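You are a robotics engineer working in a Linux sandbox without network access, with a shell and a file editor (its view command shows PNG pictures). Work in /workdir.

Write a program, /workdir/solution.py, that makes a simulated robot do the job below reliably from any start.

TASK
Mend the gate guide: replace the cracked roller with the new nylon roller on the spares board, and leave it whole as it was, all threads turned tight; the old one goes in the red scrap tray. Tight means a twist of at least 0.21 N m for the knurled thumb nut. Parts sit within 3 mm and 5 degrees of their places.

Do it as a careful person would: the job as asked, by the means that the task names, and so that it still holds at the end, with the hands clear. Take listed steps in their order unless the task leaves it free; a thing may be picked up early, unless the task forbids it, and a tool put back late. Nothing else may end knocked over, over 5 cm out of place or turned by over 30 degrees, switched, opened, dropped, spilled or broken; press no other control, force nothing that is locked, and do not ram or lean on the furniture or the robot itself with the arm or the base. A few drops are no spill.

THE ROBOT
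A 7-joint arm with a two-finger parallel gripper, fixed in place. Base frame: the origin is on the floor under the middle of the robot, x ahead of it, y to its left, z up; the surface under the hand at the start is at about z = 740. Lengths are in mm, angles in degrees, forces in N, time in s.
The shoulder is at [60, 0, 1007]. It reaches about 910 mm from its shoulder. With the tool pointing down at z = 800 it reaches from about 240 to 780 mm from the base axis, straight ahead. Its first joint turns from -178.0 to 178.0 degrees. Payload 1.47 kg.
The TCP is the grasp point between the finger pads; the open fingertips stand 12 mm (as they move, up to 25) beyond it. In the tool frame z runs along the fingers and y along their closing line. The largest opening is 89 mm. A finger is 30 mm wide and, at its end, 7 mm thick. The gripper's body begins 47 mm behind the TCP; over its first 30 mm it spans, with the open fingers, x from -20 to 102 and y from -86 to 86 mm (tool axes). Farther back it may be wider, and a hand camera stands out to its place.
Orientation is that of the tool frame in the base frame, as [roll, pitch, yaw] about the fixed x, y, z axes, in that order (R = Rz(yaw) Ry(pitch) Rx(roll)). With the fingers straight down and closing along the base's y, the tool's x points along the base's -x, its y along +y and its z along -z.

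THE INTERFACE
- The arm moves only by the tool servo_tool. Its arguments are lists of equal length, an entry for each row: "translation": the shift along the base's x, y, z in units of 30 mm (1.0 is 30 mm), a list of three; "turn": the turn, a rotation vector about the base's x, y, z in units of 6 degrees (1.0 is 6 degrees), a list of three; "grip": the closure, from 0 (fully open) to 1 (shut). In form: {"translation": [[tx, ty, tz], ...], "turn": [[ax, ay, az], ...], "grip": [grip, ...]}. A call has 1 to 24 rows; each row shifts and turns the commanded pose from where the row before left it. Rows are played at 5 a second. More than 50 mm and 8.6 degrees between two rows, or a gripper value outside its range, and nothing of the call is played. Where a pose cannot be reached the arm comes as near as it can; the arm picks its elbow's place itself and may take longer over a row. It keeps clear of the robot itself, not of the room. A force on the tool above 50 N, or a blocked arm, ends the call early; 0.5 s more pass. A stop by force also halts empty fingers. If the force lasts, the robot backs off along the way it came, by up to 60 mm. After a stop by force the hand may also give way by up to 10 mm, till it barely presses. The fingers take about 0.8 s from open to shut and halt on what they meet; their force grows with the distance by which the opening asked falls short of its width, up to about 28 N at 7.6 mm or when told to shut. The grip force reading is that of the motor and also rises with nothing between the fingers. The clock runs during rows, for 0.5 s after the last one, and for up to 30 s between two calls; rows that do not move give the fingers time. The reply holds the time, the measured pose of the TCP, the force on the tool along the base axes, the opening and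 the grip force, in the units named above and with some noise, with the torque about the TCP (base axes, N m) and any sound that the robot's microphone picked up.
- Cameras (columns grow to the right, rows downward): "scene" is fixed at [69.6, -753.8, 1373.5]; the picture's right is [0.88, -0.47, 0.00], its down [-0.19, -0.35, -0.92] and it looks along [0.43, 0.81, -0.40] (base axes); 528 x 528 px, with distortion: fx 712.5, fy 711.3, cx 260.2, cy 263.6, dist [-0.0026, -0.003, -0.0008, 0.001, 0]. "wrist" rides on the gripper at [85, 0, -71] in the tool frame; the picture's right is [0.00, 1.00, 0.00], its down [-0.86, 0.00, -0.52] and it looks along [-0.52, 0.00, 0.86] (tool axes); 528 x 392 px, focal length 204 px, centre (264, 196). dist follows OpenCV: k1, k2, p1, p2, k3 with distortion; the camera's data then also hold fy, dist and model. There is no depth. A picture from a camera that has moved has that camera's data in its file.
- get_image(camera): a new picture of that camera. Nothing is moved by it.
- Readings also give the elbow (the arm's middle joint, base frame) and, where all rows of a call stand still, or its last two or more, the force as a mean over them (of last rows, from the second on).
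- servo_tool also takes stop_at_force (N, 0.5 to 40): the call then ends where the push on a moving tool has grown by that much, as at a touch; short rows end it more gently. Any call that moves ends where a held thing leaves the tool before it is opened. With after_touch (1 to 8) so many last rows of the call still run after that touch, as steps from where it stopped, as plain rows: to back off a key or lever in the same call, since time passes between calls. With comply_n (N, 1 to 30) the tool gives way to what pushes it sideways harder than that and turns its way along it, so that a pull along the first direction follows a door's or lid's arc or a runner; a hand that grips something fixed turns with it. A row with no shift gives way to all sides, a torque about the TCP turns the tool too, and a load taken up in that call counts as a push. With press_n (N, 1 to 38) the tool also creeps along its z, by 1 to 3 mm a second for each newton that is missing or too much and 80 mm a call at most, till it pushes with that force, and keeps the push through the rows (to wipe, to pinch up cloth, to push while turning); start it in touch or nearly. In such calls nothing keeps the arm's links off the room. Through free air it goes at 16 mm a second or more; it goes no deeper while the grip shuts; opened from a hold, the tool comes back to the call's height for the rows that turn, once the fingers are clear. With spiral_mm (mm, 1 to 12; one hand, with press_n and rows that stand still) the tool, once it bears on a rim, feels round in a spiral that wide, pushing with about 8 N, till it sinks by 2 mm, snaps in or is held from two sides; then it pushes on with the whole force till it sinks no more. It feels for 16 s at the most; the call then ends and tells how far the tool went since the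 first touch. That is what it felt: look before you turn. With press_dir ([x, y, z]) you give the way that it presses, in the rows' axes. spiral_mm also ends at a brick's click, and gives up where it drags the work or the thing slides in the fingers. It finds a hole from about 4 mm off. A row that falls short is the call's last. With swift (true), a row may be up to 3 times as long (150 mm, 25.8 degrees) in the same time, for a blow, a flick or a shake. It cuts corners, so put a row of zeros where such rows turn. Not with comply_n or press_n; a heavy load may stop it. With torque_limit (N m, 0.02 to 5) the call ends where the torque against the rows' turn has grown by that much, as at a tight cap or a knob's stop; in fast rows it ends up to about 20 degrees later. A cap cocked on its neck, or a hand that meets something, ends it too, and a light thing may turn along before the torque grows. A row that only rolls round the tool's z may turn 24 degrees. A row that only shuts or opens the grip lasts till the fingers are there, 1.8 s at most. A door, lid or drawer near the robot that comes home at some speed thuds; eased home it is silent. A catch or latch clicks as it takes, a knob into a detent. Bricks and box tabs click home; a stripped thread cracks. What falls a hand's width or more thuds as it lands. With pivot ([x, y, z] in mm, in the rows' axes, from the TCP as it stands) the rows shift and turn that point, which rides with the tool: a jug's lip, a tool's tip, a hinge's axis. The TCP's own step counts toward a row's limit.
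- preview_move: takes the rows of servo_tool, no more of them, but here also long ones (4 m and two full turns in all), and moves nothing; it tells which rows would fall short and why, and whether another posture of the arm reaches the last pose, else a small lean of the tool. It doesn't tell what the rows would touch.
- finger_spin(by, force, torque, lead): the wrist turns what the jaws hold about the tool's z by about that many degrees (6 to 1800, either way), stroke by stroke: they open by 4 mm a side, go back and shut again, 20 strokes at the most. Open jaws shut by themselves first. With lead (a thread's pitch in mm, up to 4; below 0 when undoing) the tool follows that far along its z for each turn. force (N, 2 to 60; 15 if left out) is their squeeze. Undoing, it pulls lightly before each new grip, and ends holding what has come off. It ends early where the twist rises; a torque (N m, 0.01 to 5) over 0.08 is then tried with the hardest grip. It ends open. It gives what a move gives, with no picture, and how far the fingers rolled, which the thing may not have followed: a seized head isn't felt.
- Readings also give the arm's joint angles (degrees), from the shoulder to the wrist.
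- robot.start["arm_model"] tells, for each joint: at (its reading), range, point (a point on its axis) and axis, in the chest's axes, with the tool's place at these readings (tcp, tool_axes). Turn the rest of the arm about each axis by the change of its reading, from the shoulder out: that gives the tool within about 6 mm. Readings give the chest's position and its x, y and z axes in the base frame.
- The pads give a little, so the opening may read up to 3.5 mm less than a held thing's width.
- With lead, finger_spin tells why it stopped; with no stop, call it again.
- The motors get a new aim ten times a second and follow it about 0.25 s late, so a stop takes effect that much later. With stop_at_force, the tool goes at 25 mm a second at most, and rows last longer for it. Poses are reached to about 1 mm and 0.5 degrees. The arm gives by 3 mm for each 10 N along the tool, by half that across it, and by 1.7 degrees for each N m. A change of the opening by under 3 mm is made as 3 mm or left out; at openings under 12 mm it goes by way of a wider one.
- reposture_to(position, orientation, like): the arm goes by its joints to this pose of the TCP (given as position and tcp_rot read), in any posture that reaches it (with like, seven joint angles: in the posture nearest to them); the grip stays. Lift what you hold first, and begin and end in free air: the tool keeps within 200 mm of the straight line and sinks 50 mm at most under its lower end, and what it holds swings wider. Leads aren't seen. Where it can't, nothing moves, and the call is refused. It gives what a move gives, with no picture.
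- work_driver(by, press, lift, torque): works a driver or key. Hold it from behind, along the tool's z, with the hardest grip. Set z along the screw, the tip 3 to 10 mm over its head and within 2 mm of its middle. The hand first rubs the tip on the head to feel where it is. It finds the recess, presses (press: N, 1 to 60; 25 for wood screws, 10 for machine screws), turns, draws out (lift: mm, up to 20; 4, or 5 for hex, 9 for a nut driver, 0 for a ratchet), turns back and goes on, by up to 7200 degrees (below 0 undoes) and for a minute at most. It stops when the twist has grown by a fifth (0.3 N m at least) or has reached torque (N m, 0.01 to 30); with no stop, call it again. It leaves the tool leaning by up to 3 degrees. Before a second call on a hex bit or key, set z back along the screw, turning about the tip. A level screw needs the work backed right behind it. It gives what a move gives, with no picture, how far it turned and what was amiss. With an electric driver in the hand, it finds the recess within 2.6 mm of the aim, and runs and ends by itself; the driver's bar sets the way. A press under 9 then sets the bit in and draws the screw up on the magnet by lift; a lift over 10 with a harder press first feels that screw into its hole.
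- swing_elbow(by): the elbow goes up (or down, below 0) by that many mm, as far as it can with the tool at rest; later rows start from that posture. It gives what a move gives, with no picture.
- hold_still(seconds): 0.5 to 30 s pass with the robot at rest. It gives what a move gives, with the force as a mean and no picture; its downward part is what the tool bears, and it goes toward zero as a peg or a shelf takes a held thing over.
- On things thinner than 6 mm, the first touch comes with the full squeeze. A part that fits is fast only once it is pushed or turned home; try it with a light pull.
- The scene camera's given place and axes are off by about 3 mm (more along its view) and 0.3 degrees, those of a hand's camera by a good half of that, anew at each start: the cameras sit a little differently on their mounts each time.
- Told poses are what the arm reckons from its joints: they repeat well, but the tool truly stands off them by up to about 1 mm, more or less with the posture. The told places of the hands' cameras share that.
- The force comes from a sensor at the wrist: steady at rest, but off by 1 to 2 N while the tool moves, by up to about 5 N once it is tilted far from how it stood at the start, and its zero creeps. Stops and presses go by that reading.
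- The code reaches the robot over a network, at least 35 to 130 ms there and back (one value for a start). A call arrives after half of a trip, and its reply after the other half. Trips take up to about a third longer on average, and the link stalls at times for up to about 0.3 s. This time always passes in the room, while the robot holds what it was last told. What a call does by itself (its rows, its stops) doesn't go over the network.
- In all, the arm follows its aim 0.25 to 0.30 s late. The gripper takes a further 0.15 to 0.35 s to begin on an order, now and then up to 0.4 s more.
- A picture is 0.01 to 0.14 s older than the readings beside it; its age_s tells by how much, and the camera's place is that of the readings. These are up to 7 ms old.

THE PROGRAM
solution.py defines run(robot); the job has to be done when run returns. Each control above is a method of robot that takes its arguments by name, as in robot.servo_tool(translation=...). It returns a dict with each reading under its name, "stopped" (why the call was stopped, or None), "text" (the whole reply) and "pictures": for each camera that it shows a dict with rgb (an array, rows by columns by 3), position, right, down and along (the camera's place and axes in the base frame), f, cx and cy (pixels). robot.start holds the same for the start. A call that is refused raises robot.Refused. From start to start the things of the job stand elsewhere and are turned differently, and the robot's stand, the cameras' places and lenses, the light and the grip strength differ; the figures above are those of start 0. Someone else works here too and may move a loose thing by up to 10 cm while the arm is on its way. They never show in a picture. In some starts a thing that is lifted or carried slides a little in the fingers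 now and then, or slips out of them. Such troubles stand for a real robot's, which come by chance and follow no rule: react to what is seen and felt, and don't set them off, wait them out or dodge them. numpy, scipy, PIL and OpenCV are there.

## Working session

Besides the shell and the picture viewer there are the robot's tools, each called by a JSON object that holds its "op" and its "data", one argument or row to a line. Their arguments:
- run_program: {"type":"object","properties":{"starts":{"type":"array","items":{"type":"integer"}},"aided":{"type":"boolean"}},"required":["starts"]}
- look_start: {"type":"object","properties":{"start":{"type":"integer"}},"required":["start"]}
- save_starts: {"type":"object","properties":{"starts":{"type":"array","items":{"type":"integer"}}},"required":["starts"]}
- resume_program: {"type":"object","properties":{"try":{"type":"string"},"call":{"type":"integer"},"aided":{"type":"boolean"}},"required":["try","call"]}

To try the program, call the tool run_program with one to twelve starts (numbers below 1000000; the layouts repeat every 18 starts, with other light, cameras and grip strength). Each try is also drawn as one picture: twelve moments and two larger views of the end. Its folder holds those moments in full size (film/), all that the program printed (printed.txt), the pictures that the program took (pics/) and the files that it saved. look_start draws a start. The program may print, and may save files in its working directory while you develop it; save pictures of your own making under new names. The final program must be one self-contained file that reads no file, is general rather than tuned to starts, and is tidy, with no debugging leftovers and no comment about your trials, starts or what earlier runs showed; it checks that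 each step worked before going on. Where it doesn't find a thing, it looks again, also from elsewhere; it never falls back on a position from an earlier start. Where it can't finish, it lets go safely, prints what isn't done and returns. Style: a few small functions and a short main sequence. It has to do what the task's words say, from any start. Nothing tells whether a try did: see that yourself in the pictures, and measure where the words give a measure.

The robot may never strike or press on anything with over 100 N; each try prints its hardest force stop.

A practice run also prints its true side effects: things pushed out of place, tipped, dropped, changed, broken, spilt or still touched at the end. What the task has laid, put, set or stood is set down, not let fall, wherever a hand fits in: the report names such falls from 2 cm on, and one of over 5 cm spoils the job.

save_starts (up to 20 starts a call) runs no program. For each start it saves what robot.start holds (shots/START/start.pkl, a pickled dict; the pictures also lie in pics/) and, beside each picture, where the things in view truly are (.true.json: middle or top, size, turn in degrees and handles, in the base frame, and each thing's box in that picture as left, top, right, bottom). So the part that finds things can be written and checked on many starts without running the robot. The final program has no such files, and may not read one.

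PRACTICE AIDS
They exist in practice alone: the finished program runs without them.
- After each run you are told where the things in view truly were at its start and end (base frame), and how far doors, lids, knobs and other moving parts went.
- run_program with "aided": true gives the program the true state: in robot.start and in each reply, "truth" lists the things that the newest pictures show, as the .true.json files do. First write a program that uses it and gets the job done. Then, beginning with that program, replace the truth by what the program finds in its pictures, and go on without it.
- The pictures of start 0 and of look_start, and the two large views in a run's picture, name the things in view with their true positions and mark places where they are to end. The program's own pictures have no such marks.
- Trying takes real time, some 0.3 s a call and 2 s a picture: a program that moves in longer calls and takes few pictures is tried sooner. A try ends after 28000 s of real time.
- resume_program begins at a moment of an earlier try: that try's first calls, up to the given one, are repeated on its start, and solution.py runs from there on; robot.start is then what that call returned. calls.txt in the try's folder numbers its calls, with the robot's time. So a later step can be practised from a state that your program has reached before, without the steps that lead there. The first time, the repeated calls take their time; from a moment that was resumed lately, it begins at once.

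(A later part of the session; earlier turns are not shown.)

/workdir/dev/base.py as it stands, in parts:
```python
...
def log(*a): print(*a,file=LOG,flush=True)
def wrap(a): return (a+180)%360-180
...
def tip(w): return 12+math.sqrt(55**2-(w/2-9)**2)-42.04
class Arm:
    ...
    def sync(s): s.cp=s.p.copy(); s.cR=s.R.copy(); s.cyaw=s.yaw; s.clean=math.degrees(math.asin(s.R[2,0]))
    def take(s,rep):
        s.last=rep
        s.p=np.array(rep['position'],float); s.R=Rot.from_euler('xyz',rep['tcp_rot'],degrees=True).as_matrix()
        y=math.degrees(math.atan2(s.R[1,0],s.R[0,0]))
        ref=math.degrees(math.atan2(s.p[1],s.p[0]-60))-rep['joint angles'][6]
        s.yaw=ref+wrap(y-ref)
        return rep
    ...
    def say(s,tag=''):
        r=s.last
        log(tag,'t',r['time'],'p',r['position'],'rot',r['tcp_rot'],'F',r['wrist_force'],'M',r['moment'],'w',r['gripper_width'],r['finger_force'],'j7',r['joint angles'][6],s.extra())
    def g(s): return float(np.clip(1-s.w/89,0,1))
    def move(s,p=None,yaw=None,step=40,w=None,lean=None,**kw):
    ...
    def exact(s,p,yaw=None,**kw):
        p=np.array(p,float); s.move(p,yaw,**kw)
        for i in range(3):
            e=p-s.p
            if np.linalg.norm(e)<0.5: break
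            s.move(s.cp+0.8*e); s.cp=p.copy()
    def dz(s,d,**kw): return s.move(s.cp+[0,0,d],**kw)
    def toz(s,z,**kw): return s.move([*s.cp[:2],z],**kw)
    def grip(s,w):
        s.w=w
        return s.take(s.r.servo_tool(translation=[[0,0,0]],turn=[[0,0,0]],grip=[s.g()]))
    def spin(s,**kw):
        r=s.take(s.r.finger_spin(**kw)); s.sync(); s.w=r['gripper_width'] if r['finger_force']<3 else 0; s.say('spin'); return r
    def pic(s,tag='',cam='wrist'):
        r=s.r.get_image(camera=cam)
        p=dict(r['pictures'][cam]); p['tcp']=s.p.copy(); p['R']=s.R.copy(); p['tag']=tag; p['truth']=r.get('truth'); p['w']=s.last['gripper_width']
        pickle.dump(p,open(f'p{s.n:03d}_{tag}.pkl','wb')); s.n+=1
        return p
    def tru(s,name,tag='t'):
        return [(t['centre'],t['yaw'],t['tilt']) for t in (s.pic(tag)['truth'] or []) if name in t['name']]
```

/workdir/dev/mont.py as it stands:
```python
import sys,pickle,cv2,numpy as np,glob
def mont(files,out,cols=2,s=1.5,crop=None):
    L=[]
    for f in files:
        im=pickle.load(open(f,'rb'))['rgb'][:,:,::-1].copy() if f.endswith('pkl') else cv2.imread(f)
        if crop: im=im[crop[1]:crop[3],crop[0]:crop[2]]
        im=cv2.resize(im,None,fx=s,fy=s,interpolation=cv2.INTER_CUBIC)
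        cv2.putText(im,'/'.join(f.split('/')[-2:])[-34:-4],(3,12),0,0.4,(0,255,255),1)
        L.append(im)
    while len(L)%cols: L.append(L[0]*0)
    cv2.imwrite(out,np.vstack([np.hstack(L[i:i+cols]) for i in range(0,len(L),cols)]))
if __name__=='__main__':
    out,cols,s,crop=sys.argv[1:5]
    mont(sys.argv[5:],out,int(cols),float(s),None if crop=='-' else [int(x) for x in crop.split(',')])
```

{"op": "run_program", "data": {
  "starts": [1,2,5,8,9,10,11,12,14,15],
  "aided": true
}}

```text
start 1: the program ran to its end; ended at 107 s after 94 calls; force stops 0; side effects: none; picture: runs/005_start1/film.png
truly, at the start (base frame, mm): gate guide base middle [542.0, 239.0, 789.0], turned -128.0 degrees; nylon roller middle [569.0, 274.0, 786.0], turned -128.0 degrees; roller spacer middle [569.0, 274.0, 812.0], turned -128.0 degrees; nylon roller middle [724.0, 530.0, 775.0], turned -78.0 degrees; roller spacer middle [514.0, 204.0, 812.0], turned -128.0 degrees; guide bridge middle [542.0, 239.0, 823.0], turned -128.0 degrees; knurled thumb nut middle [569.0, 274.0, 835.0], turned -128.0 degrees; knurled thumb nut middle [514.0, 204.0, 835.0], turned -128.0 degrees; cracked roller middle [514.0, 204.0, 786.0], turned -128.0 degrees; guide scrap top [695.0, 15.0, 744.0], turned -109.0 degrees
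truly, at the end (base frame, mm): gate guide base middle [542.0, 239.0, 789.0], turned -128.0 degrees; nylon roller middle [569.0, 274.0, 786.0], turned -128.0 degrees; roller spacer middle [569.0, 274.0, 812.0], turned -128.0 degrees; nylon roller middle [432.0, 325.0, 760.0], turned -75.0 degrees; roller spacer middle [514.0, 204.0, 812.0], turned -128.0 degrees; guide bridge middle [542.0, 239.0, 823.0], turned -128.0 degrees; knurled thumb nut middle [569.0, 274.0, 835.0], turned -128.0 degrees; cracked roller middle [514.0, 204.0, 786.0], turned -128.0 degrees; spares board middle [680.0, 572.0, 747.0], turned -85.0 degrees; red scrap tray middle [695.0, 15.0, 757.0], turned -109.0 degrees

start 2: the program ran to its end; ended at 96 s after 90 calls; force stops 1, the hardest at 50 N; side effects: none; picture: runs/005_start2/film.png
truly, at the start (base frame, mm): gate guide base middle [506.0, 410.0, 789.0], turned -87.0 degrees; nylon roller middle [503.0, 455.0, 786.0], turned -87.0 degrees; roller spacer middle [503.0, 455.0, 812.0], turned -87.0 degrees; nylon roller middle [611.0, 574.0, 760.0], turned -171.0 degrees; roller spacer middle [508.0, 365.0, 812.0], turned -87.0 degrees; guide bridge middle [506.0, 410.0, 823.0], turned -87.0 degrees; knurled thumb nut middle [503.0, 455.0, 835.0], turned -87.0 degrees; knurled thumb nut middle [508.0, 365.0, 835.0], turned -87.0 degrees; cracked roller middle [508.0, 365.0, 786.0], turned -87.0 degrees; guide scrap top [592.0, 160.0, 744.0], turned -78.0 degrees; red scrap tray middle [592.0, 160.0, 757.0], turned -78.0 degrees
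truly, at the end (base frame, mm): gate guide base middle [506.0, 410.0, 789.0], turned -87.0 degrees; nylon roller middle [503.0, 455.0, 786.0], turned -87.0 degrees; roller spacer middle [503.0, 455.0, 812.0], turned -87.0 degrees; nylon roller middle [366.0, 403.0, 760.0], turned -164.0 degrees; roller spacer middle [508.0, 365.0, 812.0], turned -87.0 degrees; guide bridge middle [506.0, 410.0, 823.0], turned -87.0 degrees; knurled thumb nut middle [503.0, 455.0, 835.0], turned -87.0 degrees; knurled thumb nut middle [508.0, 365.0, 835.0], turned -87.0 degrees; cracked roller middle [508.0, 365.0, 786.0], turned -87.0 degrees; red scrap tray middle [592.0, 160.0, 757.0], turned -78.0 degrees; spares board middle [573.0, 725.0, 747.0], turned -92.0 degrees; leaflet middle [793.0, 437.0, 873.0], turned -89.0 degrees

start 5: the program ran to its end; ended at 96 s after 91 calls; force stops 0; side effects: none; picture: runs/005_start5/film.png
truly, at the start (base frame, mm): gate guide base middle [190.0, -486.0, 789.0], turned -116.0 degrees; nylon roller middle [210.0, -446.0, 786.0], turned -116.0 degrees; roller spacer middle [210.0, -446.0, 812.0], turned -116.0 degrees; nylon roller middle [330.0, -583.0, 760.0], turned -148.0 degrees; roller spacer middle [170.0, -526.0, 812.0], turned -116.0 degrees; guide bridge middle [190.0, -486.0, 823.0], turned -116.0 degrees; knurled thumb nut middle [210.0, -446.0, 835.0], turned -116.0 degrees; knurled thumb nut middle [170.0, -526.0, 835.0], turned -116.0 degrees; cracked roller middle [170.0, -526.0, 786.0], turned -116.0 degrees; guide scrap top [-14.0, -527.0, 744.0], turned 171.0 degrees; spares board middle [492.0, -525.0, 747.0], turned 175.0 degrees
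truly, at the end (base frame, mm): gate guide base middle [190.0, -486.0, 789.0], turned -116.0 degrees; nylon roller middle [210.0, -446.0, 786.0], turned -116.0 degrees; roller spacer middle [210.0, -446.0, 812.0], turned -116.0 degrees; nylon roller middle [65.0, -426.0, 760.0], turned -172.0 degrees; roller spacer middle [170.0, -526.0, 812.0], turned -116.0 degrees; guide bridge middle [190.0, -486.0, 823.0], turned -116.0 degrees; knurled thumb nut middle [210.0, -446.0, 835.0], turned -116.0 degrees; knurled thumb nut middle [170.0, -526.0, 835.0], turned -116.0 degrees; cracked roller middle [170.0, -526.0, 786.0], turned -116.0 degrees; guide scrap top [-14.0, -527.0, 744.0], turned 171.0 degrees; red scrap tray middle [-14.0, -527.0, 757.0], turned 171.0 degrees; leaflet middle [248.0, -750.0, 873.0], turned -180.0 degrees; spares board middle [492.0, -525.0, 747.0], turned 175.0 degrees

start 8: the program ran to its end; ended at 101 s after 91 calls; force stops 0; side effects: none; picture: runs/005_start8/film.png
truly, at the start (base frame, mm): gate guide base middle [578.0, 247.0, 789.0], turned -74.0 degrees; nylon roller middle [565.0, 290.0, 786.0], turned -74.0 degrees; roller spacer middle [565.0, 290.0, 812.0], turned -74.0 degrees; nylon roller middle [602.0, 484.0, 775.0], turned 148.0 degrees; roller spacer middle [590.0, 203.0, 812.0], turned -74.0 degrees; guide bridge middle [578.0, 247.0, 823.0], turned -74.0 degrees; knurled thumb nut middle [565.0, 290.0, 835.0], turned -74.0 degrees; knurled thumb nut middle [590.0, 203.0, 835.0], turned -74.0 degrees; cracked roller middle [590.0, 203.0, 786.0], turned -74.0 degrees; guide scrap top [661.0, 28.0, 744.0], turned -91.0 degrees; red scrap tray middle [661.0, 28.0, 757.0], turned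 -91.0 degrees
truly, at the end (base frame, mm): gate guide base middle [591.0, 258.0, 789.0], turned -82.0 degrees; nylon roller middle [584.0, 303.0, 786.0], turned -82.0 degrees; roller spacer middle [584.0, 303.0, 812.0], turned -82.0 degrees; nylon roller middle [444.0, 208.0, 760.0], turned -161.0 degrees; roller spacer middle [597.0, 214.0, 812.0], turned -82.0 degrees; guide bridge middle [591.0, 258.0, 823.0], turned -82.0 degrees; knurled thumb nut middle [585.0, 303.0, 835.0], turned -82.0 degrees; knurled thumb nut middle [597.0, 214.0, 835.0], turned -82.0 degrees; cracked roller middle [597.0, 214.0, 786.0], turned -82.0 degrees; guide scrap top [661.0, 28.0, 744.0], turned -91.0 degrees; red scrap tray middle [661.0, 28.0, 757.0], turned -91.0 degrees; leaflet middle [849.0, 290.0, 873.0], turned -90.0 degrees; spares board middle [617.0, 570.0, 747.0], turned -93.0 degrees

start 9: the program ran to its end; ended at 103 s after 92 calls; force stops 0; side effects: none; picture: runs/005_start9/film.png
truly, at the start (base frame, mm): gate guide base middle [584.0, 320.0, 789.0], turned -95.0 degrees; nylon roller middle [588.0, 365.0, 786.0], turned -95.0 degrees; roller spacer middle [588.0, 365.0, 812.0], turned -95.0 degrees; nylon roller middle [590.0, 668.0, 775.0], turned 22.0 degrees; roller spacer middle [580.0, 275.0, 812.0], turned -95.0 degrees; guide bridge middle [584.0, 320.0, 823.0], turned -95.0 degrees; knurled thumb nut middle [588.0, 365.0, 835.0], turned -95.0 degrees; knurled thumb nut middle [580.0, 275.0, 835.0], turned -95.0 degrees; cracked roller middle [580.0, 275.0, 786.0], turned -95.0 degrees; guide scrap top [659.0, 87.0, 744.0], turned -100.0 degrees
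truly, at the end (base frame, mm): gate guide base middle [584.0, 320.0, 789.0], turned -95.0 degrees; nylon roller middle [588.0, 365.0, 786.0], turned -95.0 degrees; roller spacer middle [588.0, 365.0, 812.0], turned -95.0 degrees; nylon roller middle [445.0, 332.0, 760.0], turned 11.0 degrees; roller spacer middle [580.0, 275.0, 812.0], turned -95.0 degrees; guide bridge middle [584.0, 320.0, 823.0], turned -95.0 degrees; knurled thumb nut middle [588.0, 365.0, 835.0], turned -95.0 degrees; knurled thumb nut middle [580.0, 275.0, 835.0], turned -95.0 degrees; cracked roller middle [580.0, 275.0, 786.0], turned -95.0 degrees; red scrap tray middle [659.0, 87.0, 757.0], turned -100.0 degrees; spares board middle [631.0, 617.0, 747.0], turned -92.0 degrees; leaflet middle [850.0, 360.0, 873.0], turned -90.0 degrees

start 10: the program ran to its end; ended at 93 s after 95 calls; force stops 0; side effects: none; picture: runs/005_start10/film.png
truly, at the start (base frame, mm): gate guide base middle [552.0, 301.0, 789.0], turned -96.0 degrees; nylon roller middle [556.0, 346.0, 786.0], turned -96.0 degrees; roller spacer middle [556.0, 346.0, 812.0], turned -96.0 degrees; nylon roller middle [576.0, 495.0, 760.0], turned -126.0 degrees; roller spacer middle [547.0, 256.0, 812.0], turned -96.0 degrees; guide bridge middle [552.0, 301.0, 823.0], turned -96.0 degrees; knurled thumb nut middle [556.0, 346.0, 835.0], turned -96.0 degrees; knurled thumb nut middle [547.0, 256.0, 835.0], turned -96.0 degrees; cracked roller middle [547.0, 256.0, 786.0], turned -96.0 degrees; guide scrap top [588.0, 83.0, 744.0], turned -110.0 degrees
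truly, at the end (base frame, mm): gate guide base middle [552.0, 301.0, 789.0], turned -96.0 degrees; nylon roller middle [556.0, 346.0, 786.0], turned -96.0 degrees; roller spacer middle [556.0, 346.0, 812.0], turned -96.0 degrees; nylon roller middle [413.0, 316.0, 760.0], turned -110.0 degrees; roller spacer middle [547.0, 256.0, 812.0], turned -96.0 degrees; guide bridge middle [552.0, 301.0, 823.0], turned -96.0 degrees; knurled thumb nut middle [556.0, 346.0, 835.0], turned -96.0 degrees; knurled thumb nut middle [547.0, 256.0, 835.0], turned -96.0 degrees; cracked roller middle [547.0, 256.0, 786.0], turned -96.0 degrees; red scrap tray middle [588.0, 83.0, 757.0], turned -110.0 degrees; spares board middle [591.0, 610.0, 747.0], turned -83.0 degrees; leaflet middle [800.0, 360.0, 873.0], turned -90.0 degrees

start 11: the program ran to its end; ended at 94 s after 91 calls; force stops 0; side effects: none; picture: runs/005_start11/film.png
truly, at the start (base frame, mm): gate guide base middle [667.0, 157.0, 789.0], turned -54.0 degrees; nylon roller middle [641.0, 193.0, 786.0], turned -54.0 degrees; roller spacer middle [641.0, 193.0, 812.0], turned -54.0 degrees; nylon roller middle [750.0, 433.0, 775.0], turned 1.0 degrees; roller spacer middle [694.0, 121.0, 812.0], turned -54.0 degrees; guide bridge middle [667.0, 157.0, 823.0], turned -54.0 degrees; knurled thumb nut middle [641.0, 193.0, 835.0], turned -54.0 degrees; knurled thumb nut middle [694.0, 121.0, 835.0], turned -54.0 degrees; cracked roller middle [694.0, 121.0, 786.0], turned -54.0 degrees; guide scrap top [692.0, -71.0, 744.0], turned -97.0 degrees
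truly, at the end (base frame, mm): gate guide base middle [667.0, 157.0, 789.0], turned -54.0 degrees; nylon roller middle [641.0, 193.0, 786.0], turned -54.0 degrees; roller spacer middle [641.0, 193.0, 812.0], turned -54.0 degrees; nylon roller middle [555.0, 75.0, 760.0], turned -23.0 degrees; roller spacer middle [694.0, 121.0, 812.0], turned -54.0 degrees; guide bridge middle [667.0, 157.0, 823.0], turned -54.0 degrees; knurled thumb nut middle [641.0, 193.0, 835.0], turned -54.0 degrees; knurled thumb nut middle [694.0, 121.0, 835.0], turned -54.0 degrees; cracked roller middle [694.0, 121.0, 786.0], turned -54.0 degrees; guide scrap top [692.0, -71.0, 744.0], turned -97.0 degrees; red scrap tray middle [692.0, -71.0, 757.0], turned -97.0 degrees; leaflet middle [898.0, 218.0, 873.0], turned -89.0 degrees; spares board middle [668.0, 452.0, 747.0], turned -80.0 degrees

start 12: the program ran to its end; ended at 101 s after 95 calls; force stops 0; side effects: none; picture: runs/005_start12/film.png
truly, at the start (base frame, mm): gate guide base middle [251.0, -466.0, 789.0], turned -175.0 degrees; nylon roller middle [296.0, -462.0, 786.0], turned -175.0 degrees; roller spacer middle [296.0, -462.0, 812.0], turned -175.0 degrees; nylon roller middle [254.0, -590.0, 760.0], turned 144.0 degrees; roller spacer middle [206.0, -469.0, 812.0], turned -175.0 degrees; guide bridge middle [251.0, -466.0, 823.0], turned -175.0 degrees; knurled thumb nut middle [296.0, -462.0, 835.0], turned -175.0 degrees; knurled thumb nut middle [206.0, -469.0, 835.0], turned -175.0 degrees; cracked roller middle [206.0, -469.0, 786.0], turned -175.0 degrees; guide scrap top [-8.0, -557.0, 744.0], turned -172.0 degrees; red scrap tray middle [-8.0, -557.0, 757.0], turned -172.0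 degrees; leaflet middle [260.0, -750.0, 873.0], turned 180.0 degrees
truly, at the end (base frame, mm): gate guide base middle [251.0, -466.0, 789.0], turned -175.0 degrees; nylon roller middle [296.0, -462.0, 786.0], turned -175.0 degrees; roller spacer middle [296.0, -462.0, 812.0], turned -175.0 degrees; nylon roller middle [238.0, -328.0, 760.0], turned 153.0 degrees; roller spacer middle [206.0, -469.0, 812.0], turned -175.0 degrees; guide bridge middle [251.0, -466.0, 823.0], turned -175.0 degrees; knurled thumb nut middle [296.0, -462.0, 835.0], turned -175.0 degrees; knurled thumb nut middle [206.0, -469.0, 835.0], turned -175.0 degrees; cracked roller middle [206.0, -469.0, 786.0], turned -175.0 degrees; guide scrap top [-8.0, -557.0, 744.0], turned -172.0 degrees; red scrap tray middle [-8.0, -557.0, 757.0], turned -172.0 degrees; spares board middle [508.0, -534.0, 747.0], turned -178.0 degrees; leaflet middle [260.0, -750.0, 873.0], turned 180.0 degrees

start 14: the program ran to its end; ended at 91 s after 89 calls; force stops 0; side effects: none; picture: runs/005_start14/film.png
truly, at the start (base frame, mm): gate guide base middle [540.0, -393.0, 789.0], turned -154.0 degrees; nylon roller middle [580.0, -374.0, 786.0], turned -154.0 degrees; roller spacer middle [580.0, -374.0, 812.0], turned -154.0 degrees; nylon roller middle [655.0, -218.0, 775.0], turned 158.0 degrees; roller spacer middle [499.0, -413.0, 812.0], turned -154.0 degrees; guide bridge middle [540.0, -393.0, 823.0], turned -154.0 degrees; knurled thumb nut middle [580.0, -374.0, 835.0], turned -154.0 degrees; knurled thumb nut middle [499.0, -413.0, 835.0], turned -154.0 degrees; cracked roller middle [499.0, -413.0, 786.0], turned -154.0 degrees; guide scrap top [407.0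, -578.0, 744.0], turned -145.0 degrees; red scrap tray middle [407.0, -578.0, 757.0], turned -145.0 degrees; leaflet middle [749.0, -523.0, 873.0], turned -135.0 degrees
truly, at the end (base frame, mm): gate guide base middle [540.0, -393.0, 789.0], turned -154.0 degrees; nylon roller middle [580.0, -374.0, 786.0], turned -154.0 degrees; roller spacer middle [580.0, -374.0, 812.0], turned -154.0 degrees; nylon roller middle [480.0, -267.0, 760.0], turned 146.0 degrees; roller spacer middle [499.0, -413.0, 812.0], turned -154.0 degrees; guide bridge middle [540.0, -393.0, 823.0], turned -154.0 degrees; knurled thumb nut middle [580.0, -374.0, 835.0], turned -154.0 degrees; knurled thumb nut middle [499.0, -413.0, 835.0], turned -154.0 degrees; cracked roller middle [499.0, -413.0, 786.0], turned -154.0 degrees; spares board middle [749.0, -188.0, 747.0], turned -146.0 degrees; red scrap tray middle [407.0, -578.0, 757.0], turned -145.0 degrees; leaflet middle [749.0, -523.0, 873.0], turned -135.0 degrees

start 15: the program ran to its end; ended at 100 s after 92 calls; force stops 0; side effects: none; picture: runs/005_start15/film.png
truly, at the start (base frame, mm): gate guide base middle [658.0, 283.0, 789.0], turned -97.0 degrees; nylon roller middle [664.0, 328.0, 786.0], turned -97.0 degrees; nylon roller middle [726.0, 565.0, 775.0], turned -35.0 degrees; guide bridge middle [658.0, 283.0, 823.0], turned -97.0 degrees; knurled thumb nut middle [664.0, 328.0, 835.0], turned -97.0 degrees; knurled thumb nut middle [652.0, 239.0, 835.0], turned -97.0 degrees; cracked roller middle [652.0, 239.0, 786.0], turned -97.0 degrees; guide scrap top [664.0, -30.0, 744.0], turned -77.0 degrees; red scrap tray middle [664.0, -30.0, 757.0], turned -77.0 degrees
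truly, at the end (base frame, mm): gate guide base middle [658.0, 283.0, 789.0], turned -97.0 degrees; nylon roller middle [664.0, 328.0, 786.0], turned -97.0 degrees; roller spacer middle [664.0, 328.0, 812.0], turned -97.0 degrees; nylon roller middle [519.0, 300.0, 760.0], turned -41.0 degrees; roller spacer middle [652.0, 239.0, 812.0], turned -97.0 degrees; guide bridge middle [658.0, 283.0, 823.0], turned -97.0 degrees; knurled thumb nut middle [664.0, 328.0, 835.0], turned -97.0 degrees; knurled thumb nut middle [652.0, 239.0, 835.0], turned -97.0 degrees; cracked roller middle [652.0, 239.0, 786.0], turned -97.0 degrees; guide scrap top [664.0, -30.0, 744.0], turned -77.0 degrees; spares board middle [690.0, 520.0, 747.0], turned -90.0 degrees; red scrap tray middle [664.0, -30.0, 757.0], turned -77.0 degrees; leaflet middle [900.0, 260.0, 873.0], turned -90.0 degrees
```

```bash
cd /workdir; ls runs; stat -c '%y %n' runs/*/log.txt
```

```text
002_start0
003_start0
004_start0
005_start1
005_start10
005_start11
005_start12
005_start14
005_start15
005_start2
005_start5
005_start8
005_start9
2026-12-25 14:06:23.110130473 +0000 runs/004_start0/log.txt
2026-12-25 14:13:55.298123077 +0000 runs/005_start1/log.txt
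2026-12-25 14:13:54.586315546 +0000 runs/005_start10/log.txt
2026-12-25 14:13:23.378228482 +0000 runs/005_start11/log.txt
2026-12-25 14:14:19.969714075 +0000 runs/005_start12/log.txt
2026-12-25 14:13:48.143286942 +0000 runs/005_start14/log.txt
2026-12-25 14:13:56.007173628 +0000 runs/005_start15/log.txt
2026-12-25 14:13:27.333249159 +0000 runs/005_start2/log.txt
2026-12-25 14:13:28.752160411 +0000 runs/005_start5/log.txt
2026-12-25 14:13:26.426020703 +0000 runs/005_start8/log.txt
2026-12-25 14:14:22.195558815 +0000 runs/005_start9/log.txt
```

```bash
cd /workdir; cut -c1-230 runs/005_start2/log.txt | head -14; python3 - <<'EOF'
import pickle,glob,numpy as np
from scipy.spatial.transform import Rotation as Rot
for d in sorted(glob.glob('runs/005_*')):
    out=[];last=None
    for f in sorted(glob.glob(d+'/p0*.pkl')):
        p=pickle.load(open(f,'rb'))
        b=[t for t in p['truth'] if t['name']=='gate guide base']
        if b:
            k=(b[0]['centre'],b[0]['yaw'])
            if k!=last: out.append(f"{f[-14:]} BASE {k}")
            last=k
        L=[t for t in p['truth'] if t['name']=='nylon roller' and (t['centre'][2]!=786 )]
        if p['tag'] in('grip','lift','up','carried','back'):
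            if L: 
                q=p['R'].T@(np.array(L[-1]['centre'])-p['tcp'])
                out.append(p['tag'][0]+'(%.0f,%.0f|%d)'%(q[0],q[2],L[-1]['tilt']))
            else: out.append(p['tag'][0]+'?')
    print(d,' '.join(out))
EOF
grep -h lean runs/005*/log.txt
```

```text
over t 4.2 p [425.3, 335.8, 1060.7] rot [-180.0, -29.9, 42.4] F [0.1, -0.1, 0.1] M [0.07, 0.0, -0.01] w 88.8 0.0 j7 7.0 
cal t 21.1 p [506.3, 409.7, 890.0] rot [180.0, 0.1, -86.9] F [0.0, 0.3, 0.0] M [-0.03, 0.01, 0.0] w 88.8 0.1 j7 114.9 
lean 25 619.4105905280048
pre t 26.3 p [572.4, 534.6, 930.9] rot [-179.8, -25.1, 46.0] F [0.1, -0.4, 0.0] M [0.09, 0.0, -0.01] w 64.0 0.1 j7 -5.5 
pre [([611.0, 574.0, 760.0], -171.0, 0)] tcp [572.4 534.6 930.9] 64.0 [0.1, -0.4, 0.0] 
pre [([611.0, 574.0, 760.0], -171.0, 0)] tcp [587.1 551.  842. ] 64.0 [0.0, -0.2, 0.1] 
at t 34.4 p [608.2, 570.8, 776.3] rot [-179.8, -25.1, 45.9] F [0.2, -0.1, 0.0] M [0.06, 0.01, -0.02] w 64.0 0.0 j7 -5.0 
grip t 36.0 p [608.4, 570.9, 776.4] rot [-179.8, -25.1, 45.9] F [0.1, -0.4, 1.6] M [0.07, 0.02, -0.01] w 39.7 27.8 j7 -5.0 mean force: [0.12, -0.29, 0.46]
grip [([611.0, 574.0, 760.0], -171.0, 0)] tcp [608.4 570.9 776.4] 39.7 [0.1, -0.4, 1.6] mean force: [0.12, -0.29, 0.46]
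lift [([602.0, 564.0, 797.0], -171.0, 0)] tcp [598.6 561.3 813.2] 39.7 [0.1, -0.1, -0.6] 
up [([574.0, 536.0, 883.0], -171.0, 0)] tcp [570.8 533.3 899.8] 39.7 [-0.2, -0.3, -0.4] 
carried [([368.0, 406.0, 883.0], -164.0, 0)] tcp [365.8 402.7 900.2] 39.7 [0.1, -0.1, -0.1] 
set t 44.7 p [365.7, 403.2, 776.8] rot [-180.0, -25.0, 52.9] F [-0.3, -0.2, 0.5] M [0.12, 0.01, 0.0] w 39.7 27.9 j7 -10.3 stopped in row 7: the force on the tool changed by as much as was asked; the commanded pose now lies on the 
parked [([369.0, 405.0, 760.0], -164.0, 0)] tcp [366.2 401.4 828.7] 63.6 [0.1, -0.1, 0.0] 
runs/005_start1 /p000_over.pkl BASE ([542.0, 239.0, 789.0], -128.0) g(-4,16|0) l(-4,16|0) u(-4,16|0) c(-4,16|0) g(0,22|0) l(0,22|0) u(-0,22|0) c(0,22|0) b(-0,22|0) g(0,22|0) l(-0,21|0) u(-0,23|0) c(-0,22|0) b(1,22|0) g(0,21|0) l(0,22|0) u(0,21|0) c(0,22|0) b(1,22|0)
runs/005_start10 /p000_over.pkl BASE ([552.0, 301.0, 789.0], -96.0) g(-18,17|1) l(-18,17|2) u(-18,17|2) c(-18,16|1) g(0,22|0) l(0,22|0) u(0,22|0) c(0,21|0) b(1,22|0) g(0,22|0) l(-0,22|0) u(-0,22|0) c(-0,22|0) b(-1,23|0) g(-1,22|0) l(-1,22|0) u(-0,22|0) c(-0,22|0) b(-1,22|0)
runs/005_start11 /p000_over.pkl BASE ([667.0, 157.0, 789.0], -54.0) g(-2,17|0) l(-3,16|0) u(-1,14|0) c(-3,17|0) g(-0,22|0) l(1,22|0) u(0,22|0) c(1,22|0) b(-0,23|0) g(-1,22|0) l(0,22|0) u(0,22|0) c(-1,22|0) b(-0,21|0) g(1,22|0) l(1,22|0) u(1,22|0) c(1,23|0) b(0,22|0)
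runs/005_start12 /p000_over.pkl BASE ([251.0, -466.0, 789.0], -175.0) g(-4,16|0) l(-3,17|0) u(-4,17|0) c(-5,17|0) g(1,22|0) l(1,22|0) u(1,23|0) c(1,22|0) b(2,22|0) g(-0,22|0) l(-1,21|0) u(-1,22|0) c(0,22|0) b(0,22|0) g(1,22|0) l(1,23|0) u(1,22|0) c(0,22|0) b(1,22|0)
runs/005_start14 /p000_over.pkl BASE ([540.0, -393.0, 789.0], -154.0) g(-3,17|0) l(-4,17|0) u(-3,16|0) c(-4,16|0) g(0,22|0) l(0,21|0) u(-1,21|0) c(1,21|0) b(-0,21|0) g(-0,22|0) l(0,22|0) u(0,21|0) c(1,21|0) b(-0,22|0) g(0,21|0) l(-0,21|0) u(-0,22|0) c(0,21|0) b(-0,21|0)
runs/005_start15 /p000_over.pkl BASE ([658.0, 283.0, 789.0], -97.0) g(-6,15|0) l(-6,15|0) u(-5,14|0) c(-6,15|0) g(-0,22|0) l(0,21|0) u(-0,22|0) c(0,22|0) b(-1,23|0) g(0,22|0) l(-1,22|0) u(-0,21|0) c(-0,22|0) b(-1,22|0) g(1,22|0) l(1,21|0) u(1,22|0) c(2,23|0) b(0,22|0)
runs/005_start2 /p000_over.pkl BASE ([506.0, 410.0, 789.0], -87.0) g(-3,17|0) l(-3,16|0) u(-3,17|0) c(-4,17|0) g(1,22|0) l(0,21|0) u(-0,22|0) c(0,22|0) b(-0,21|0) g(0,22|0) l(1,21|0) u(0,21|0) c(-0,21|0) b(18,129|0) g(0,22|0) l(-1,21|0) u(-0,22|0) c(-1,22|0) b(0,22|0)
runs/005_start5 /p000_over.pkl BASE ([190.0, -486.0, 789.0], -116.0) g(-2,16|0) l(-3,16|0) u(-3,16|0) c(-3,16|0) g(-0,22|0) l(0,22|0) u(-0,22|0) c(-0,22|0) b(1,22|0) g(1,22|0) l(1,21|0) u(1,21|0) c(0,21|0) b(1,22|0) g(1,22|0) l(0,21|0) u(1,22|0) c(0,22|0) b(1,21|0)
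runs/005_start8 /p000_over.pkl BASE ([578.0, 247.0, 789.0], -74.0) g(-3,16|0) l(-4,16|0) u(-60,126|90) c(140,220|90) /p014_grip.pkl BASE ([591.0, 258.0, 789.0], -82.0) g(-23,24|90) l(-24,24|90) u(-25,24|90) c(-25,24|90) b(-24,24|90) g(-0,23|90) l(-0,23|90) u(0,23|90) c(179,130|0) b(238,131|0) g(-1,22|0) l(-0,22|0) u(0,22|0) c(0,21|0) b(0,22|0)
runs/005_start9 /p000_over.pkl BASE ([584.0, 320.0, 789.0], -95.0) g(-5,16|0) l(-5,16|0) u(-5,16|0) c(-4,16|0) g(0,22|0) l(1,22|0) u(1,21|0) c(1,22|0) b(0,22|0) g(1,22|0) l(0,22|0) u(-1,22|0) c(0,22|0) b(0,23|0) g(-0,22|0) l(-1,21|0) u(-0,22|0) c(-1,22|0) b(-1,22|0)
lean 35 642.5504533211955
lean 25 538.974133701247
lean 25 637.5767928536789
lean 25 445.31271773378023
lean 25 456.82797918083855
lean 50 638.648191852309
lean 25 619.4105905280048
lean 25 466.6435091756416
lean 25 549.6904268940374
lean 40 633.9905395025427
```

```bash
cd /workdir; python3 dev/mont.py pics/a.png 3 1 - runs/005_start{1,2,5,8,10,11,12,14,15}/p000*.pkl
```

```text
(no output)
```

View /workdir/pics/a.png

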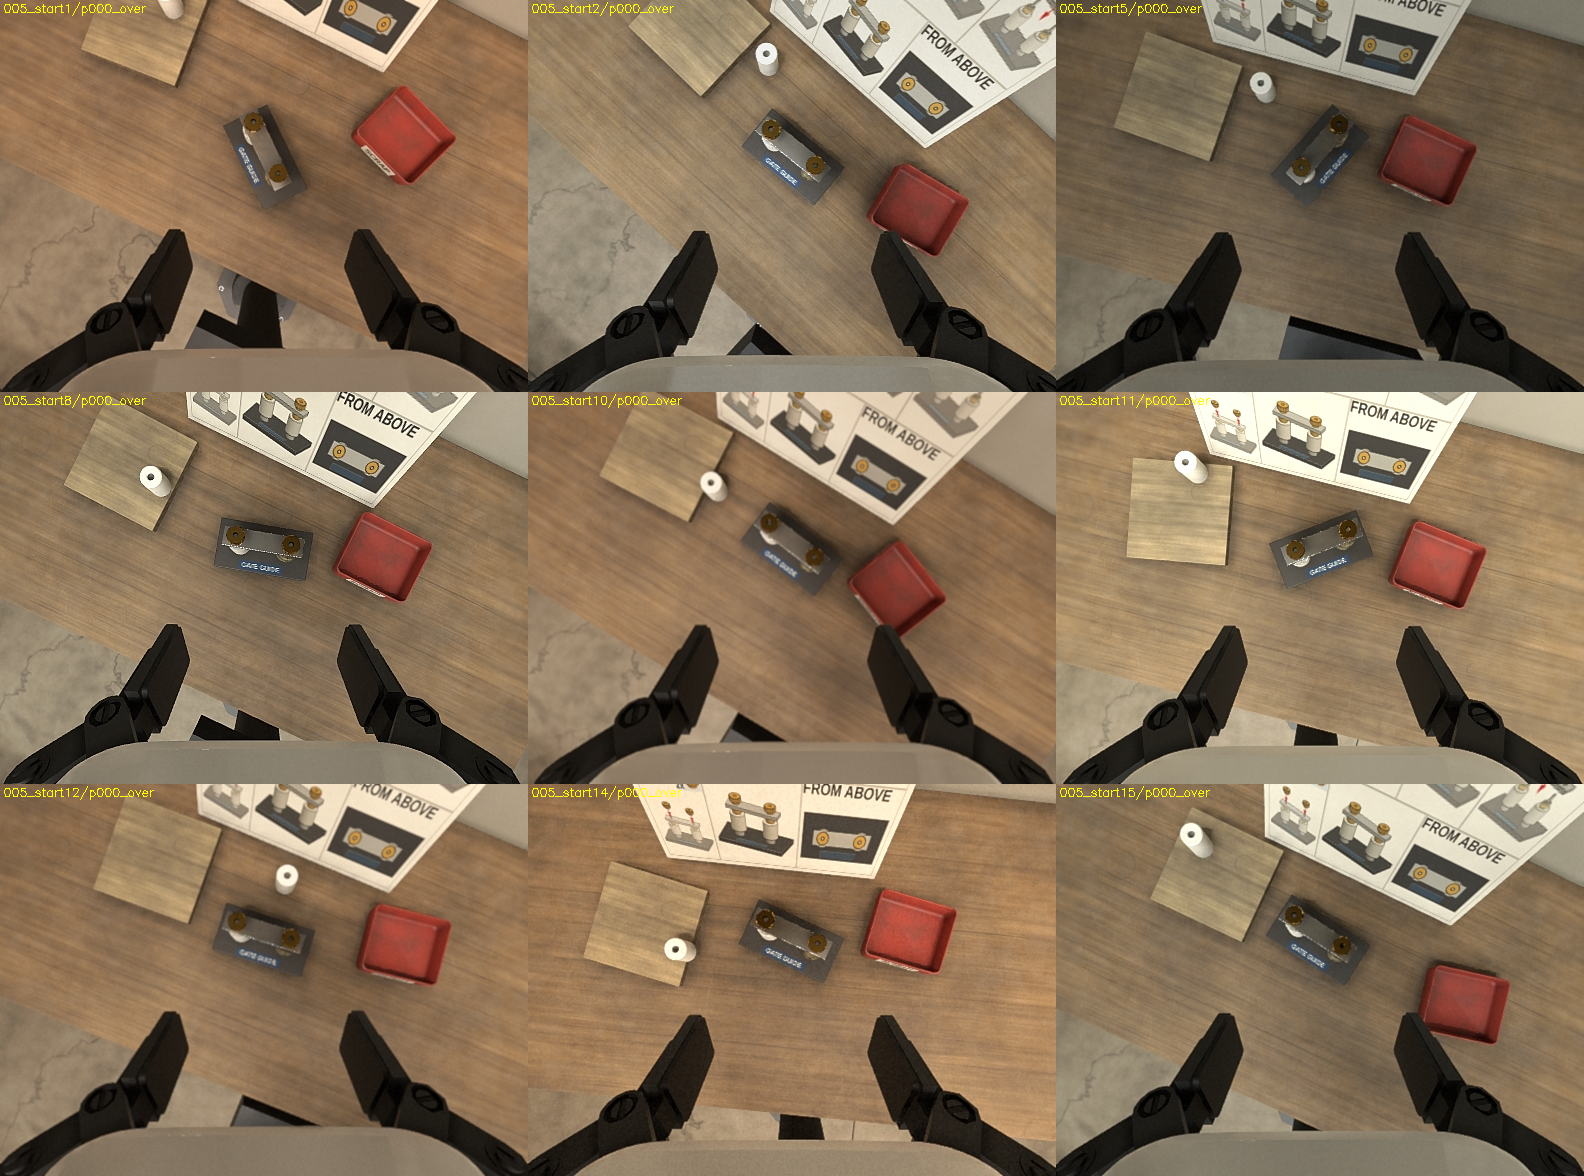

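```bash
cd /workdir; for s in 2 8; do echo == $s; grep -v '^cal\|^over' runs/005_start$s/log.txt | sed 's/the force on the tool changed.*//; s/rot \[[^]]*\]//; s/M \[[^]]*\]//' | cut -c1-250 | tail -n +$([ $s = 2 ] && echo 20 || echo 3) | head -$([ $s = 2 ] && echo 10 || echo 30); done; echo == 10; sed -n 4,10p runs/005_start10/log.txt | cut -c1-200
```

```text
== 2
grip [([366.0, 403.0, 760.0], -164.0, 0)] tcp [365.9 403.2 781.5] 39.3 [0.1, -0.1, 0.1] mean force: [-0.06, -0.19, 0.09]
lift [([366.0, 403.0, 790.0], -164.0, 0)] tcp [365.8 403.8 811.4] 39.3 [0.2, -0.1, -0.4] 
up [([367.0, 403.0, 869.0], -164.0, 0)] tcp [366.3 403.2 890.4] 39.3 [-0.3, -0.1, -0.7] 
carried [([369.0, 343.0, 869.0], -164.0, 0)] tcp [368.8 342.7 890.1] 39.3 [0.1, 0.0, -0.5] 
STOPPED t 76.5 p [365.6, 403.4, 889.5]  F [0.0, 0.1, -0.2]  w 14.7 2.2 j7 126.6 heard: thud | stopped in row 2: the held thing left the tool; the commanded pose is now the measured one
back [([369.0, 386.0, 760.0], -164.0, 0)] tcp [365.6 403.4 889.5] 14.7 [0.0, 0.1, -0.2] heard: thud | stopped in row 2: the held thing left the tool; the commanded pose is now the measured one
STOPPED t 78.0 p [365.4, 403.9, 804.8]  F [-0.7, 0.0, 2.8]  w 0.8 0.2 j7 120.3 stops so far: 1, the hardest at 50 N | stopped in row 3: the force on the tool passed its limit at 50 N (the readings are from after the stop); the commanded pose is now t
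set t 79.1 p [365.2, 403.4, 804.6]  F [0.1, -0.2, 0.7]  w 0.0 22.8 j7 120.3 stops so far: 1, the hardest at 50 N | stopped in row 2: 
parked [([385.0, 386.0, 760.0], -164.0, 0)] tcp [365.4 404.1 829.9] 64.0 [0.0, 0.1, 0.0] stops so far: 1, the hardest at 50 N
grip [([385.0, 386.0, 760.0], -164.0, 0)] tcp [384.9 386.1 781.6] 39.3 [-0.3, 0.0, 0.0] mean force: [-0.11, 0.01, -0.07] | stops so far: 1, the hardest at 50 N
== 8
pre [([602.0, 484.0, 775.0], 148.0, 0)] tcp [561.3 448.2 929.6] 64.0 [-2.0, -1.1, 0.7] 
pre [([602.0, 484.0, 775.0], 148.0, 0)] tcp [576.8 462.1 854.6] 64.0 [-1.8, -0.9, 0.5] 
at t 33.1 p [598.7, 480.8, 791.0]  F [-1.5, -0.8, 0.8]  w 64.0 0.1 j7 31.8 
grip t 35.0 p [599.0, 481.1, 791.1]  F [-1.8, -0.8, 0.6]  w 39.6 27.8 j7 31.8 mean force: [-1.8, -0.85, 0.7]
grip [([602.0, 484.0, 775.0], 148.0, 0)] tcp [599.  481.1 791.1] 39.6 [-1.8, -0.8, 0.6] mean force: [-1.8, -0.85, 0.7]
lift [([592.0, 475.0, 812.0], 148.0, 0)] tcp [589.3 472.8 828.2] 39.6 [-1.6, -1.1, 0.1] 
STOPPED t 37.8 p [559.6, 445.9, 899.7]  F [-1.9, -0.8, 0.7]  w 8.5 2.3 j7 29.4 stopped in row 3: the held thing left the tool; the commanded pose is now the measured one
up [([577.0, 424.0, 760.0], 178.0, 90)] tcp [559.6 445.9 899.7] 8.5 [-1.9, -0.8, 0.7] stopped in row 3: the held thing left the tool; the commanded pose is now the measured one
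carried [([577.0, 424.0, 760.0], 178.0, 90)] tcp [443.1 208.3 899.4] 0.0 [-1.8, -0.4, 1.0] 
set t 44.5 p [443.4, 208.5, 768.7]  F [-2.3, -0.9, 1.7]  w 0.0 22.7 j7 79.9 stopped in row 10: 
parked [([577.0, 424.0, 760.0], 178.0, 90)] tcp [442.5 208.5 829.1] 64.4 [-0.2, 0.4, 0.1] 
grip [([566.0, 445.0, 760.0], -139.0, 90)] tcp [577.2 424.  783.5] 43.9 [-0.7, -1.1, 3.1] mean force: [-0.37, -1.02, 2.29]
lift [([566.0, 446.0, 787.0], -141.0, 90)] tcp [577.3 424.  811.1] 42.8 [-0.2, -0.4, -0.5] 
up [([566.0, 446.0, 866.0], -141.0, 90)] tcp [577.4 423.7 889.8] 42.8 [0.2, -0.5, -0.3] 
carried [([449.0, 173.0, 866.0], -141.0, 90)] tcp [460.8 150.6 890.2] 42.8 [0.1, -0.4, -0.5] 
back [([432.0, 231.0, 865.0], -141.0, 90)] tcp [443.5 208.8 889.2] 42.8 [-0.2, -0.4, -0.5] 
set t 68.6 p [443.9, 208.7, 783.9]  F [-0.3, -0.1, 0.4]  w 42.8 24.4 j7 125.9 stopped in row 6: 
parked [([430.0, 229.0, 760.0], -141.0, 90)] tcp [443.4 207.8 830. ] 63.6 [-0.3, -0.3, 0.2] 
grip [([430.0, 229.0, 760.0], -142.0, 90)] tcp [429.7 228.4 782.5] 51.2 [0.1, -0.2, -0.1] mean force: [-0.03, 0.04, 0.17]
lift [([430.0, 229.0, 789.0], -142.0, 90)] tcp [430.2 228.5 812.1] 51.2 [0.2, -0.4, -0.2] 
up [([430.0, 229.0, 867.0], -142.0, 90)] tcp [429.7 229.  890.2] 51.2 [-0.3, -0.2, -0.6] 
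STOPPED t 79.5 p [459.0, 150.6, 889.9]  F [-0.1, 0.1, 0.0]  w 27.2 1.9 j7 88.9 heard: thud | stopped in row 3: the held thing left the tool; the commanded pose is now the measured one
carried [([529.0, -15.0, 760.0], -161.0, 0)] tcp [459.  150.6 889.9] 27.2 [-0.1, 0.1, 0.0] heard: thud | stopped in row 3: the held thing left the tool; the commanded pose is now the measured one
back [([529.0, -15.0, 760.0], -161.0, 0)] tcp [443.1 208.6 890.5] 0.0 [-0.1, 0.0, 0.0] 
set t 84.7 p [443.6, 208.3, 769.2]  F [-0.2, -0.6, 0.1]  w 0.0 17.9 j7 127.7 
parked [([529.0, -15.0, 760.0], -161.0, 0)] tcp [444.1 208.6 830.1] 64.4 [0.2, -0.4, 0.1] 
grip [([528.0, -15.0, 760.0], -161.0, 0)] tcp [528.8 -15.3 781.8] 40.0 [0.0, -0.4, 0.1] mean force: [-0.07, -0.29, 0.13]
lift [([529.0, -15.0, 790.0], -161.0, 0)] tcp [528.8 -15.4 811.9] 40.0 [0.1, -0.5, -0.3] 
up [([529.0, -15.0, 868.0], -161.0, 0)] tcp [528.4 -14.9 889.8] 40.0 [0.0, -0.3, -0.1] 
carried [([460.0, 150.0, 868.0], -161.0, 0)] tcp [459.9 150.3 889.4] 40.0 [-0.1, 0.2, -0.5] 
== 10
pre t 25.9 p [535.2, 457.0, 931.0] rot [179.9, -25.0, 44.0] F [0.3, 0.0, 1.1] M [-0.03, 0.08, 0.02] w 64.0 0.1 j7 7.2 
pre [([576.0, 495.0, 760.0], -126.0, 0)] tcp [535.2 457.  931. ] 64.0 [0.3, 0.0, 1.1] 
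pre [([576.0, 495.0, 760.0], -126.0, 0)] tcp [549.9 471.9 839.8] 64.0 [0.1, -0.2, 0.4] 
at t 32.1 p [572.4, 493.9, 778.5] rot [-179.1, -25.4, 44.0] F [-4.9, -1.2, 11.7] M [0.2, 0.54, 0.21] w 65.6 4.6 j7 9.7 
grip t 33.5 p [576.9, 492.4, 783.3] rot [-179.4, -25.9, 43.8] F [-0.5, -2.2, 15.5] M [0.16, 0.36, 0.05] w 40.0 27.7 j7 9.8 mean force: [-2.15, -1.33, 14.12]
grip [([571.0, 486.0, 760.0], -109.0, 1)] tcp [576.9 492.4 783.3] 40.0 [-0.5, -2.2, 15.5] mean force: [-2.15, -1.33, 14.12]
lift [([558.0, 474.0, 783.0], -109.0, 2)] tcp [564.3 480.3 805.8] 40.0 [0.5, 0.0, -0.4] 
```

```bash
cd /workdir; cat > dev/e5.py <<'EOF'
def hd(a): return np.array([math.cos(math.radians(a)),math.sin(math.radians(a))])
def bearing(p): return math.degrees(math.atan2(p[1],p[0]-60))
def run(robot):
    a=Arm(robot); T=robot.start['truth']
    f=lambda n:[t for t in T if t['name']==n]
    base=f('gate guide base')[0]; c=np.array(base['centre'][:2]); b=bearing(c)
    cfg={548:(0,0,25,1),534:(0.8,0,15,0),595:(0,1.2,25,0),498:(1.6,0,25,1),542:(0,2.2,15,1),559:(-3,0,25,1)}[int(c[0])]
    log('cfg',cfg); ex,ey,force,pre=cfg
    yaw=b+wrap(base['yaw']-b); u=hd(yaw); v=hd(yaw-90); E=ex*u+ey*v
    def guide(tag):
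        a.toz(max(a.cp[2],890)); a.move([*c,890],yaw); a.move()
        t=a.pic(tag)['truth']; g=[x for x in t if x['name']=='gate guide base'][0]
        log(tag,[(x['name'][-6:],*x['centre'],x['yaw'],x['tilt']) for x in t if x['centre' if 'centre' in x else 'top'][2]>780 and x['name']!='leaflet'])
        cc=np.array(g['centre'][:2]); return cc,cc+45*hd(g['yaw']),cc-45*hd(g['yaw']),yaw+wrap(g['yaw']-yaw)
    def park(P,z,w,tag):
        a.toz(890,step=15); a.move([*P,890],yaw,step=20); a.toz(z+12,step=20); a.toz(z-10,step=2,stop_at_force=2)
        a.grip(w); a.toz(810); a.move(); log('parked',tag,a.tru(tag,'over_'+tag)); a.toz(890)
    def pick(P,z,w,name):
        a.move([*P,890],yaw,w=w); a.toz(810); a.move()
        L=[t for t in a.pic('find')['truth'] if name in t['name'] and t['centre'][2]<770]
        t=min(L,key=lambda t:np.linalg.norm(np.array(t['centre'][:2])-P))
        a.exact([*t['centre'][:2],z],step=15); a.grip(0); a.move(); a.pic('grip_'+name[:3]); a.toz(890,step=20)
    def insert(S,y,ztop,zend,w,tag):
        a.move([*(S+E),ztop+12],y,step=20); a.exact([*(S+E),ztop+4]); a.say(tag+' above')
        a.toz(zend-4,step=3,stop_at_force=4); a.say(tag+' down %.1f'%(a.p[2]-zend))
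        if a.p[2]>zend+2.5:
            a.take(robot.servo_tool(translation=[[0,0,0]]*3,turn=[[0,0,0]]*3,grip=[1]*3,press_n=8,spiral_mm=4)); a.sync(); a.say(tag+' spiral %.1f'%(a.p[2]-zend))
            if a.p[2]>zend+2.5: a.toz(zend-4,step=3,stop_at_force=4); a.say(tag+' down %.1f'%(a.p[2]-zend))
        if w: a.grip(w); a.toz(890,step=15)
    PN=(c+130*v+70*u,c+130*v); PB=c+205*v; PS=c+130*v-70*u
    a.move([*c,1000],yaw)
    for k in (0,1):
        S=guide('g')[1+k]
        a.move([*S,890],yaw,w=48); a.exact([*S,831+tip(30)],step=15); a.say('at nut')
        for i in range(8):
            r=a.spin(by=-1800,lead=-1.25,force=force,**({'torque':0.6} if i==0 else {})); a.pic('spin')
            if r['finger_force']>3 or r['stopped']: break
        park(PN[k],768,50,'nut')
    C,A,B,y=guide('g')
    a.move([*C,890],y,w=50); a.exact([*C,817+tip(32)],step=15); a.grip(0); a.say('bridge'); a.dz(22,step=3)
    park(PB,738+tip(32),50,'bridge')
    C,A,B,y=guide('g')
    a.move([*A,890],y,w=44); a.exact([*A,807.5+tip(24)],step=15); a.grip(0); a.dz(36,step=4)
    park(PS,741.5+tip(24),44,'spacer')
    C,A,B,y=guide('g')
    a.move([*A,890],y,w=60); a.exact([*A,784+tip(40)],step=15); a.grip(0); z=a.p[2]; a.dz(85,step=5)
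    insert(A,y,z+72,z,56,'roller')
    C,A,B,y=guide('g')
    pick(PS,741.5+tip(24),44,'spacer'); insert(A,y,839.5+tip(24),807.5+tip(24),44,'spacer')
    C,A,B,y=guide('g')
    pick(PB,741.5+tip(32),50,'bridge'); a.pic('held_bridge'); insert(C,y,839.5+tip(32),820.5+tip(32),50,'bridge')
    for k in (0,1):
        S=guide('g')[1+k]
        pick(PN[k],744+tip(30),50,'nut'); a.move([*S,890],yaw); insert(S,yaw,842+tip(30),840+tip(30),0,'nut')
        log(a.tru('nut','seat'))
        if pre:
            n=8
            a.take(robot.servo_tool(translation=[[0,0,0]]*n,turn=[[0,0,-1.4]]*n,grip=[1]*n,press_n=4)); a.sync(); a.say('preturn'); log(a.tru('nut','seat'))
        for i in range(8):
            r=a.spin(by=1800,lead=1.25,force=force,torque=0.3); log(a.tru('nut','spin'))
            if r['stopped'] or 'stopped:' in r['text']: log(r['stopped'],list(r.keys())); break
        a.grip(50)
    guide('end')
EOF
cat dev/base.py dev/e5.py > solution.py
```

```text
(no output)
```

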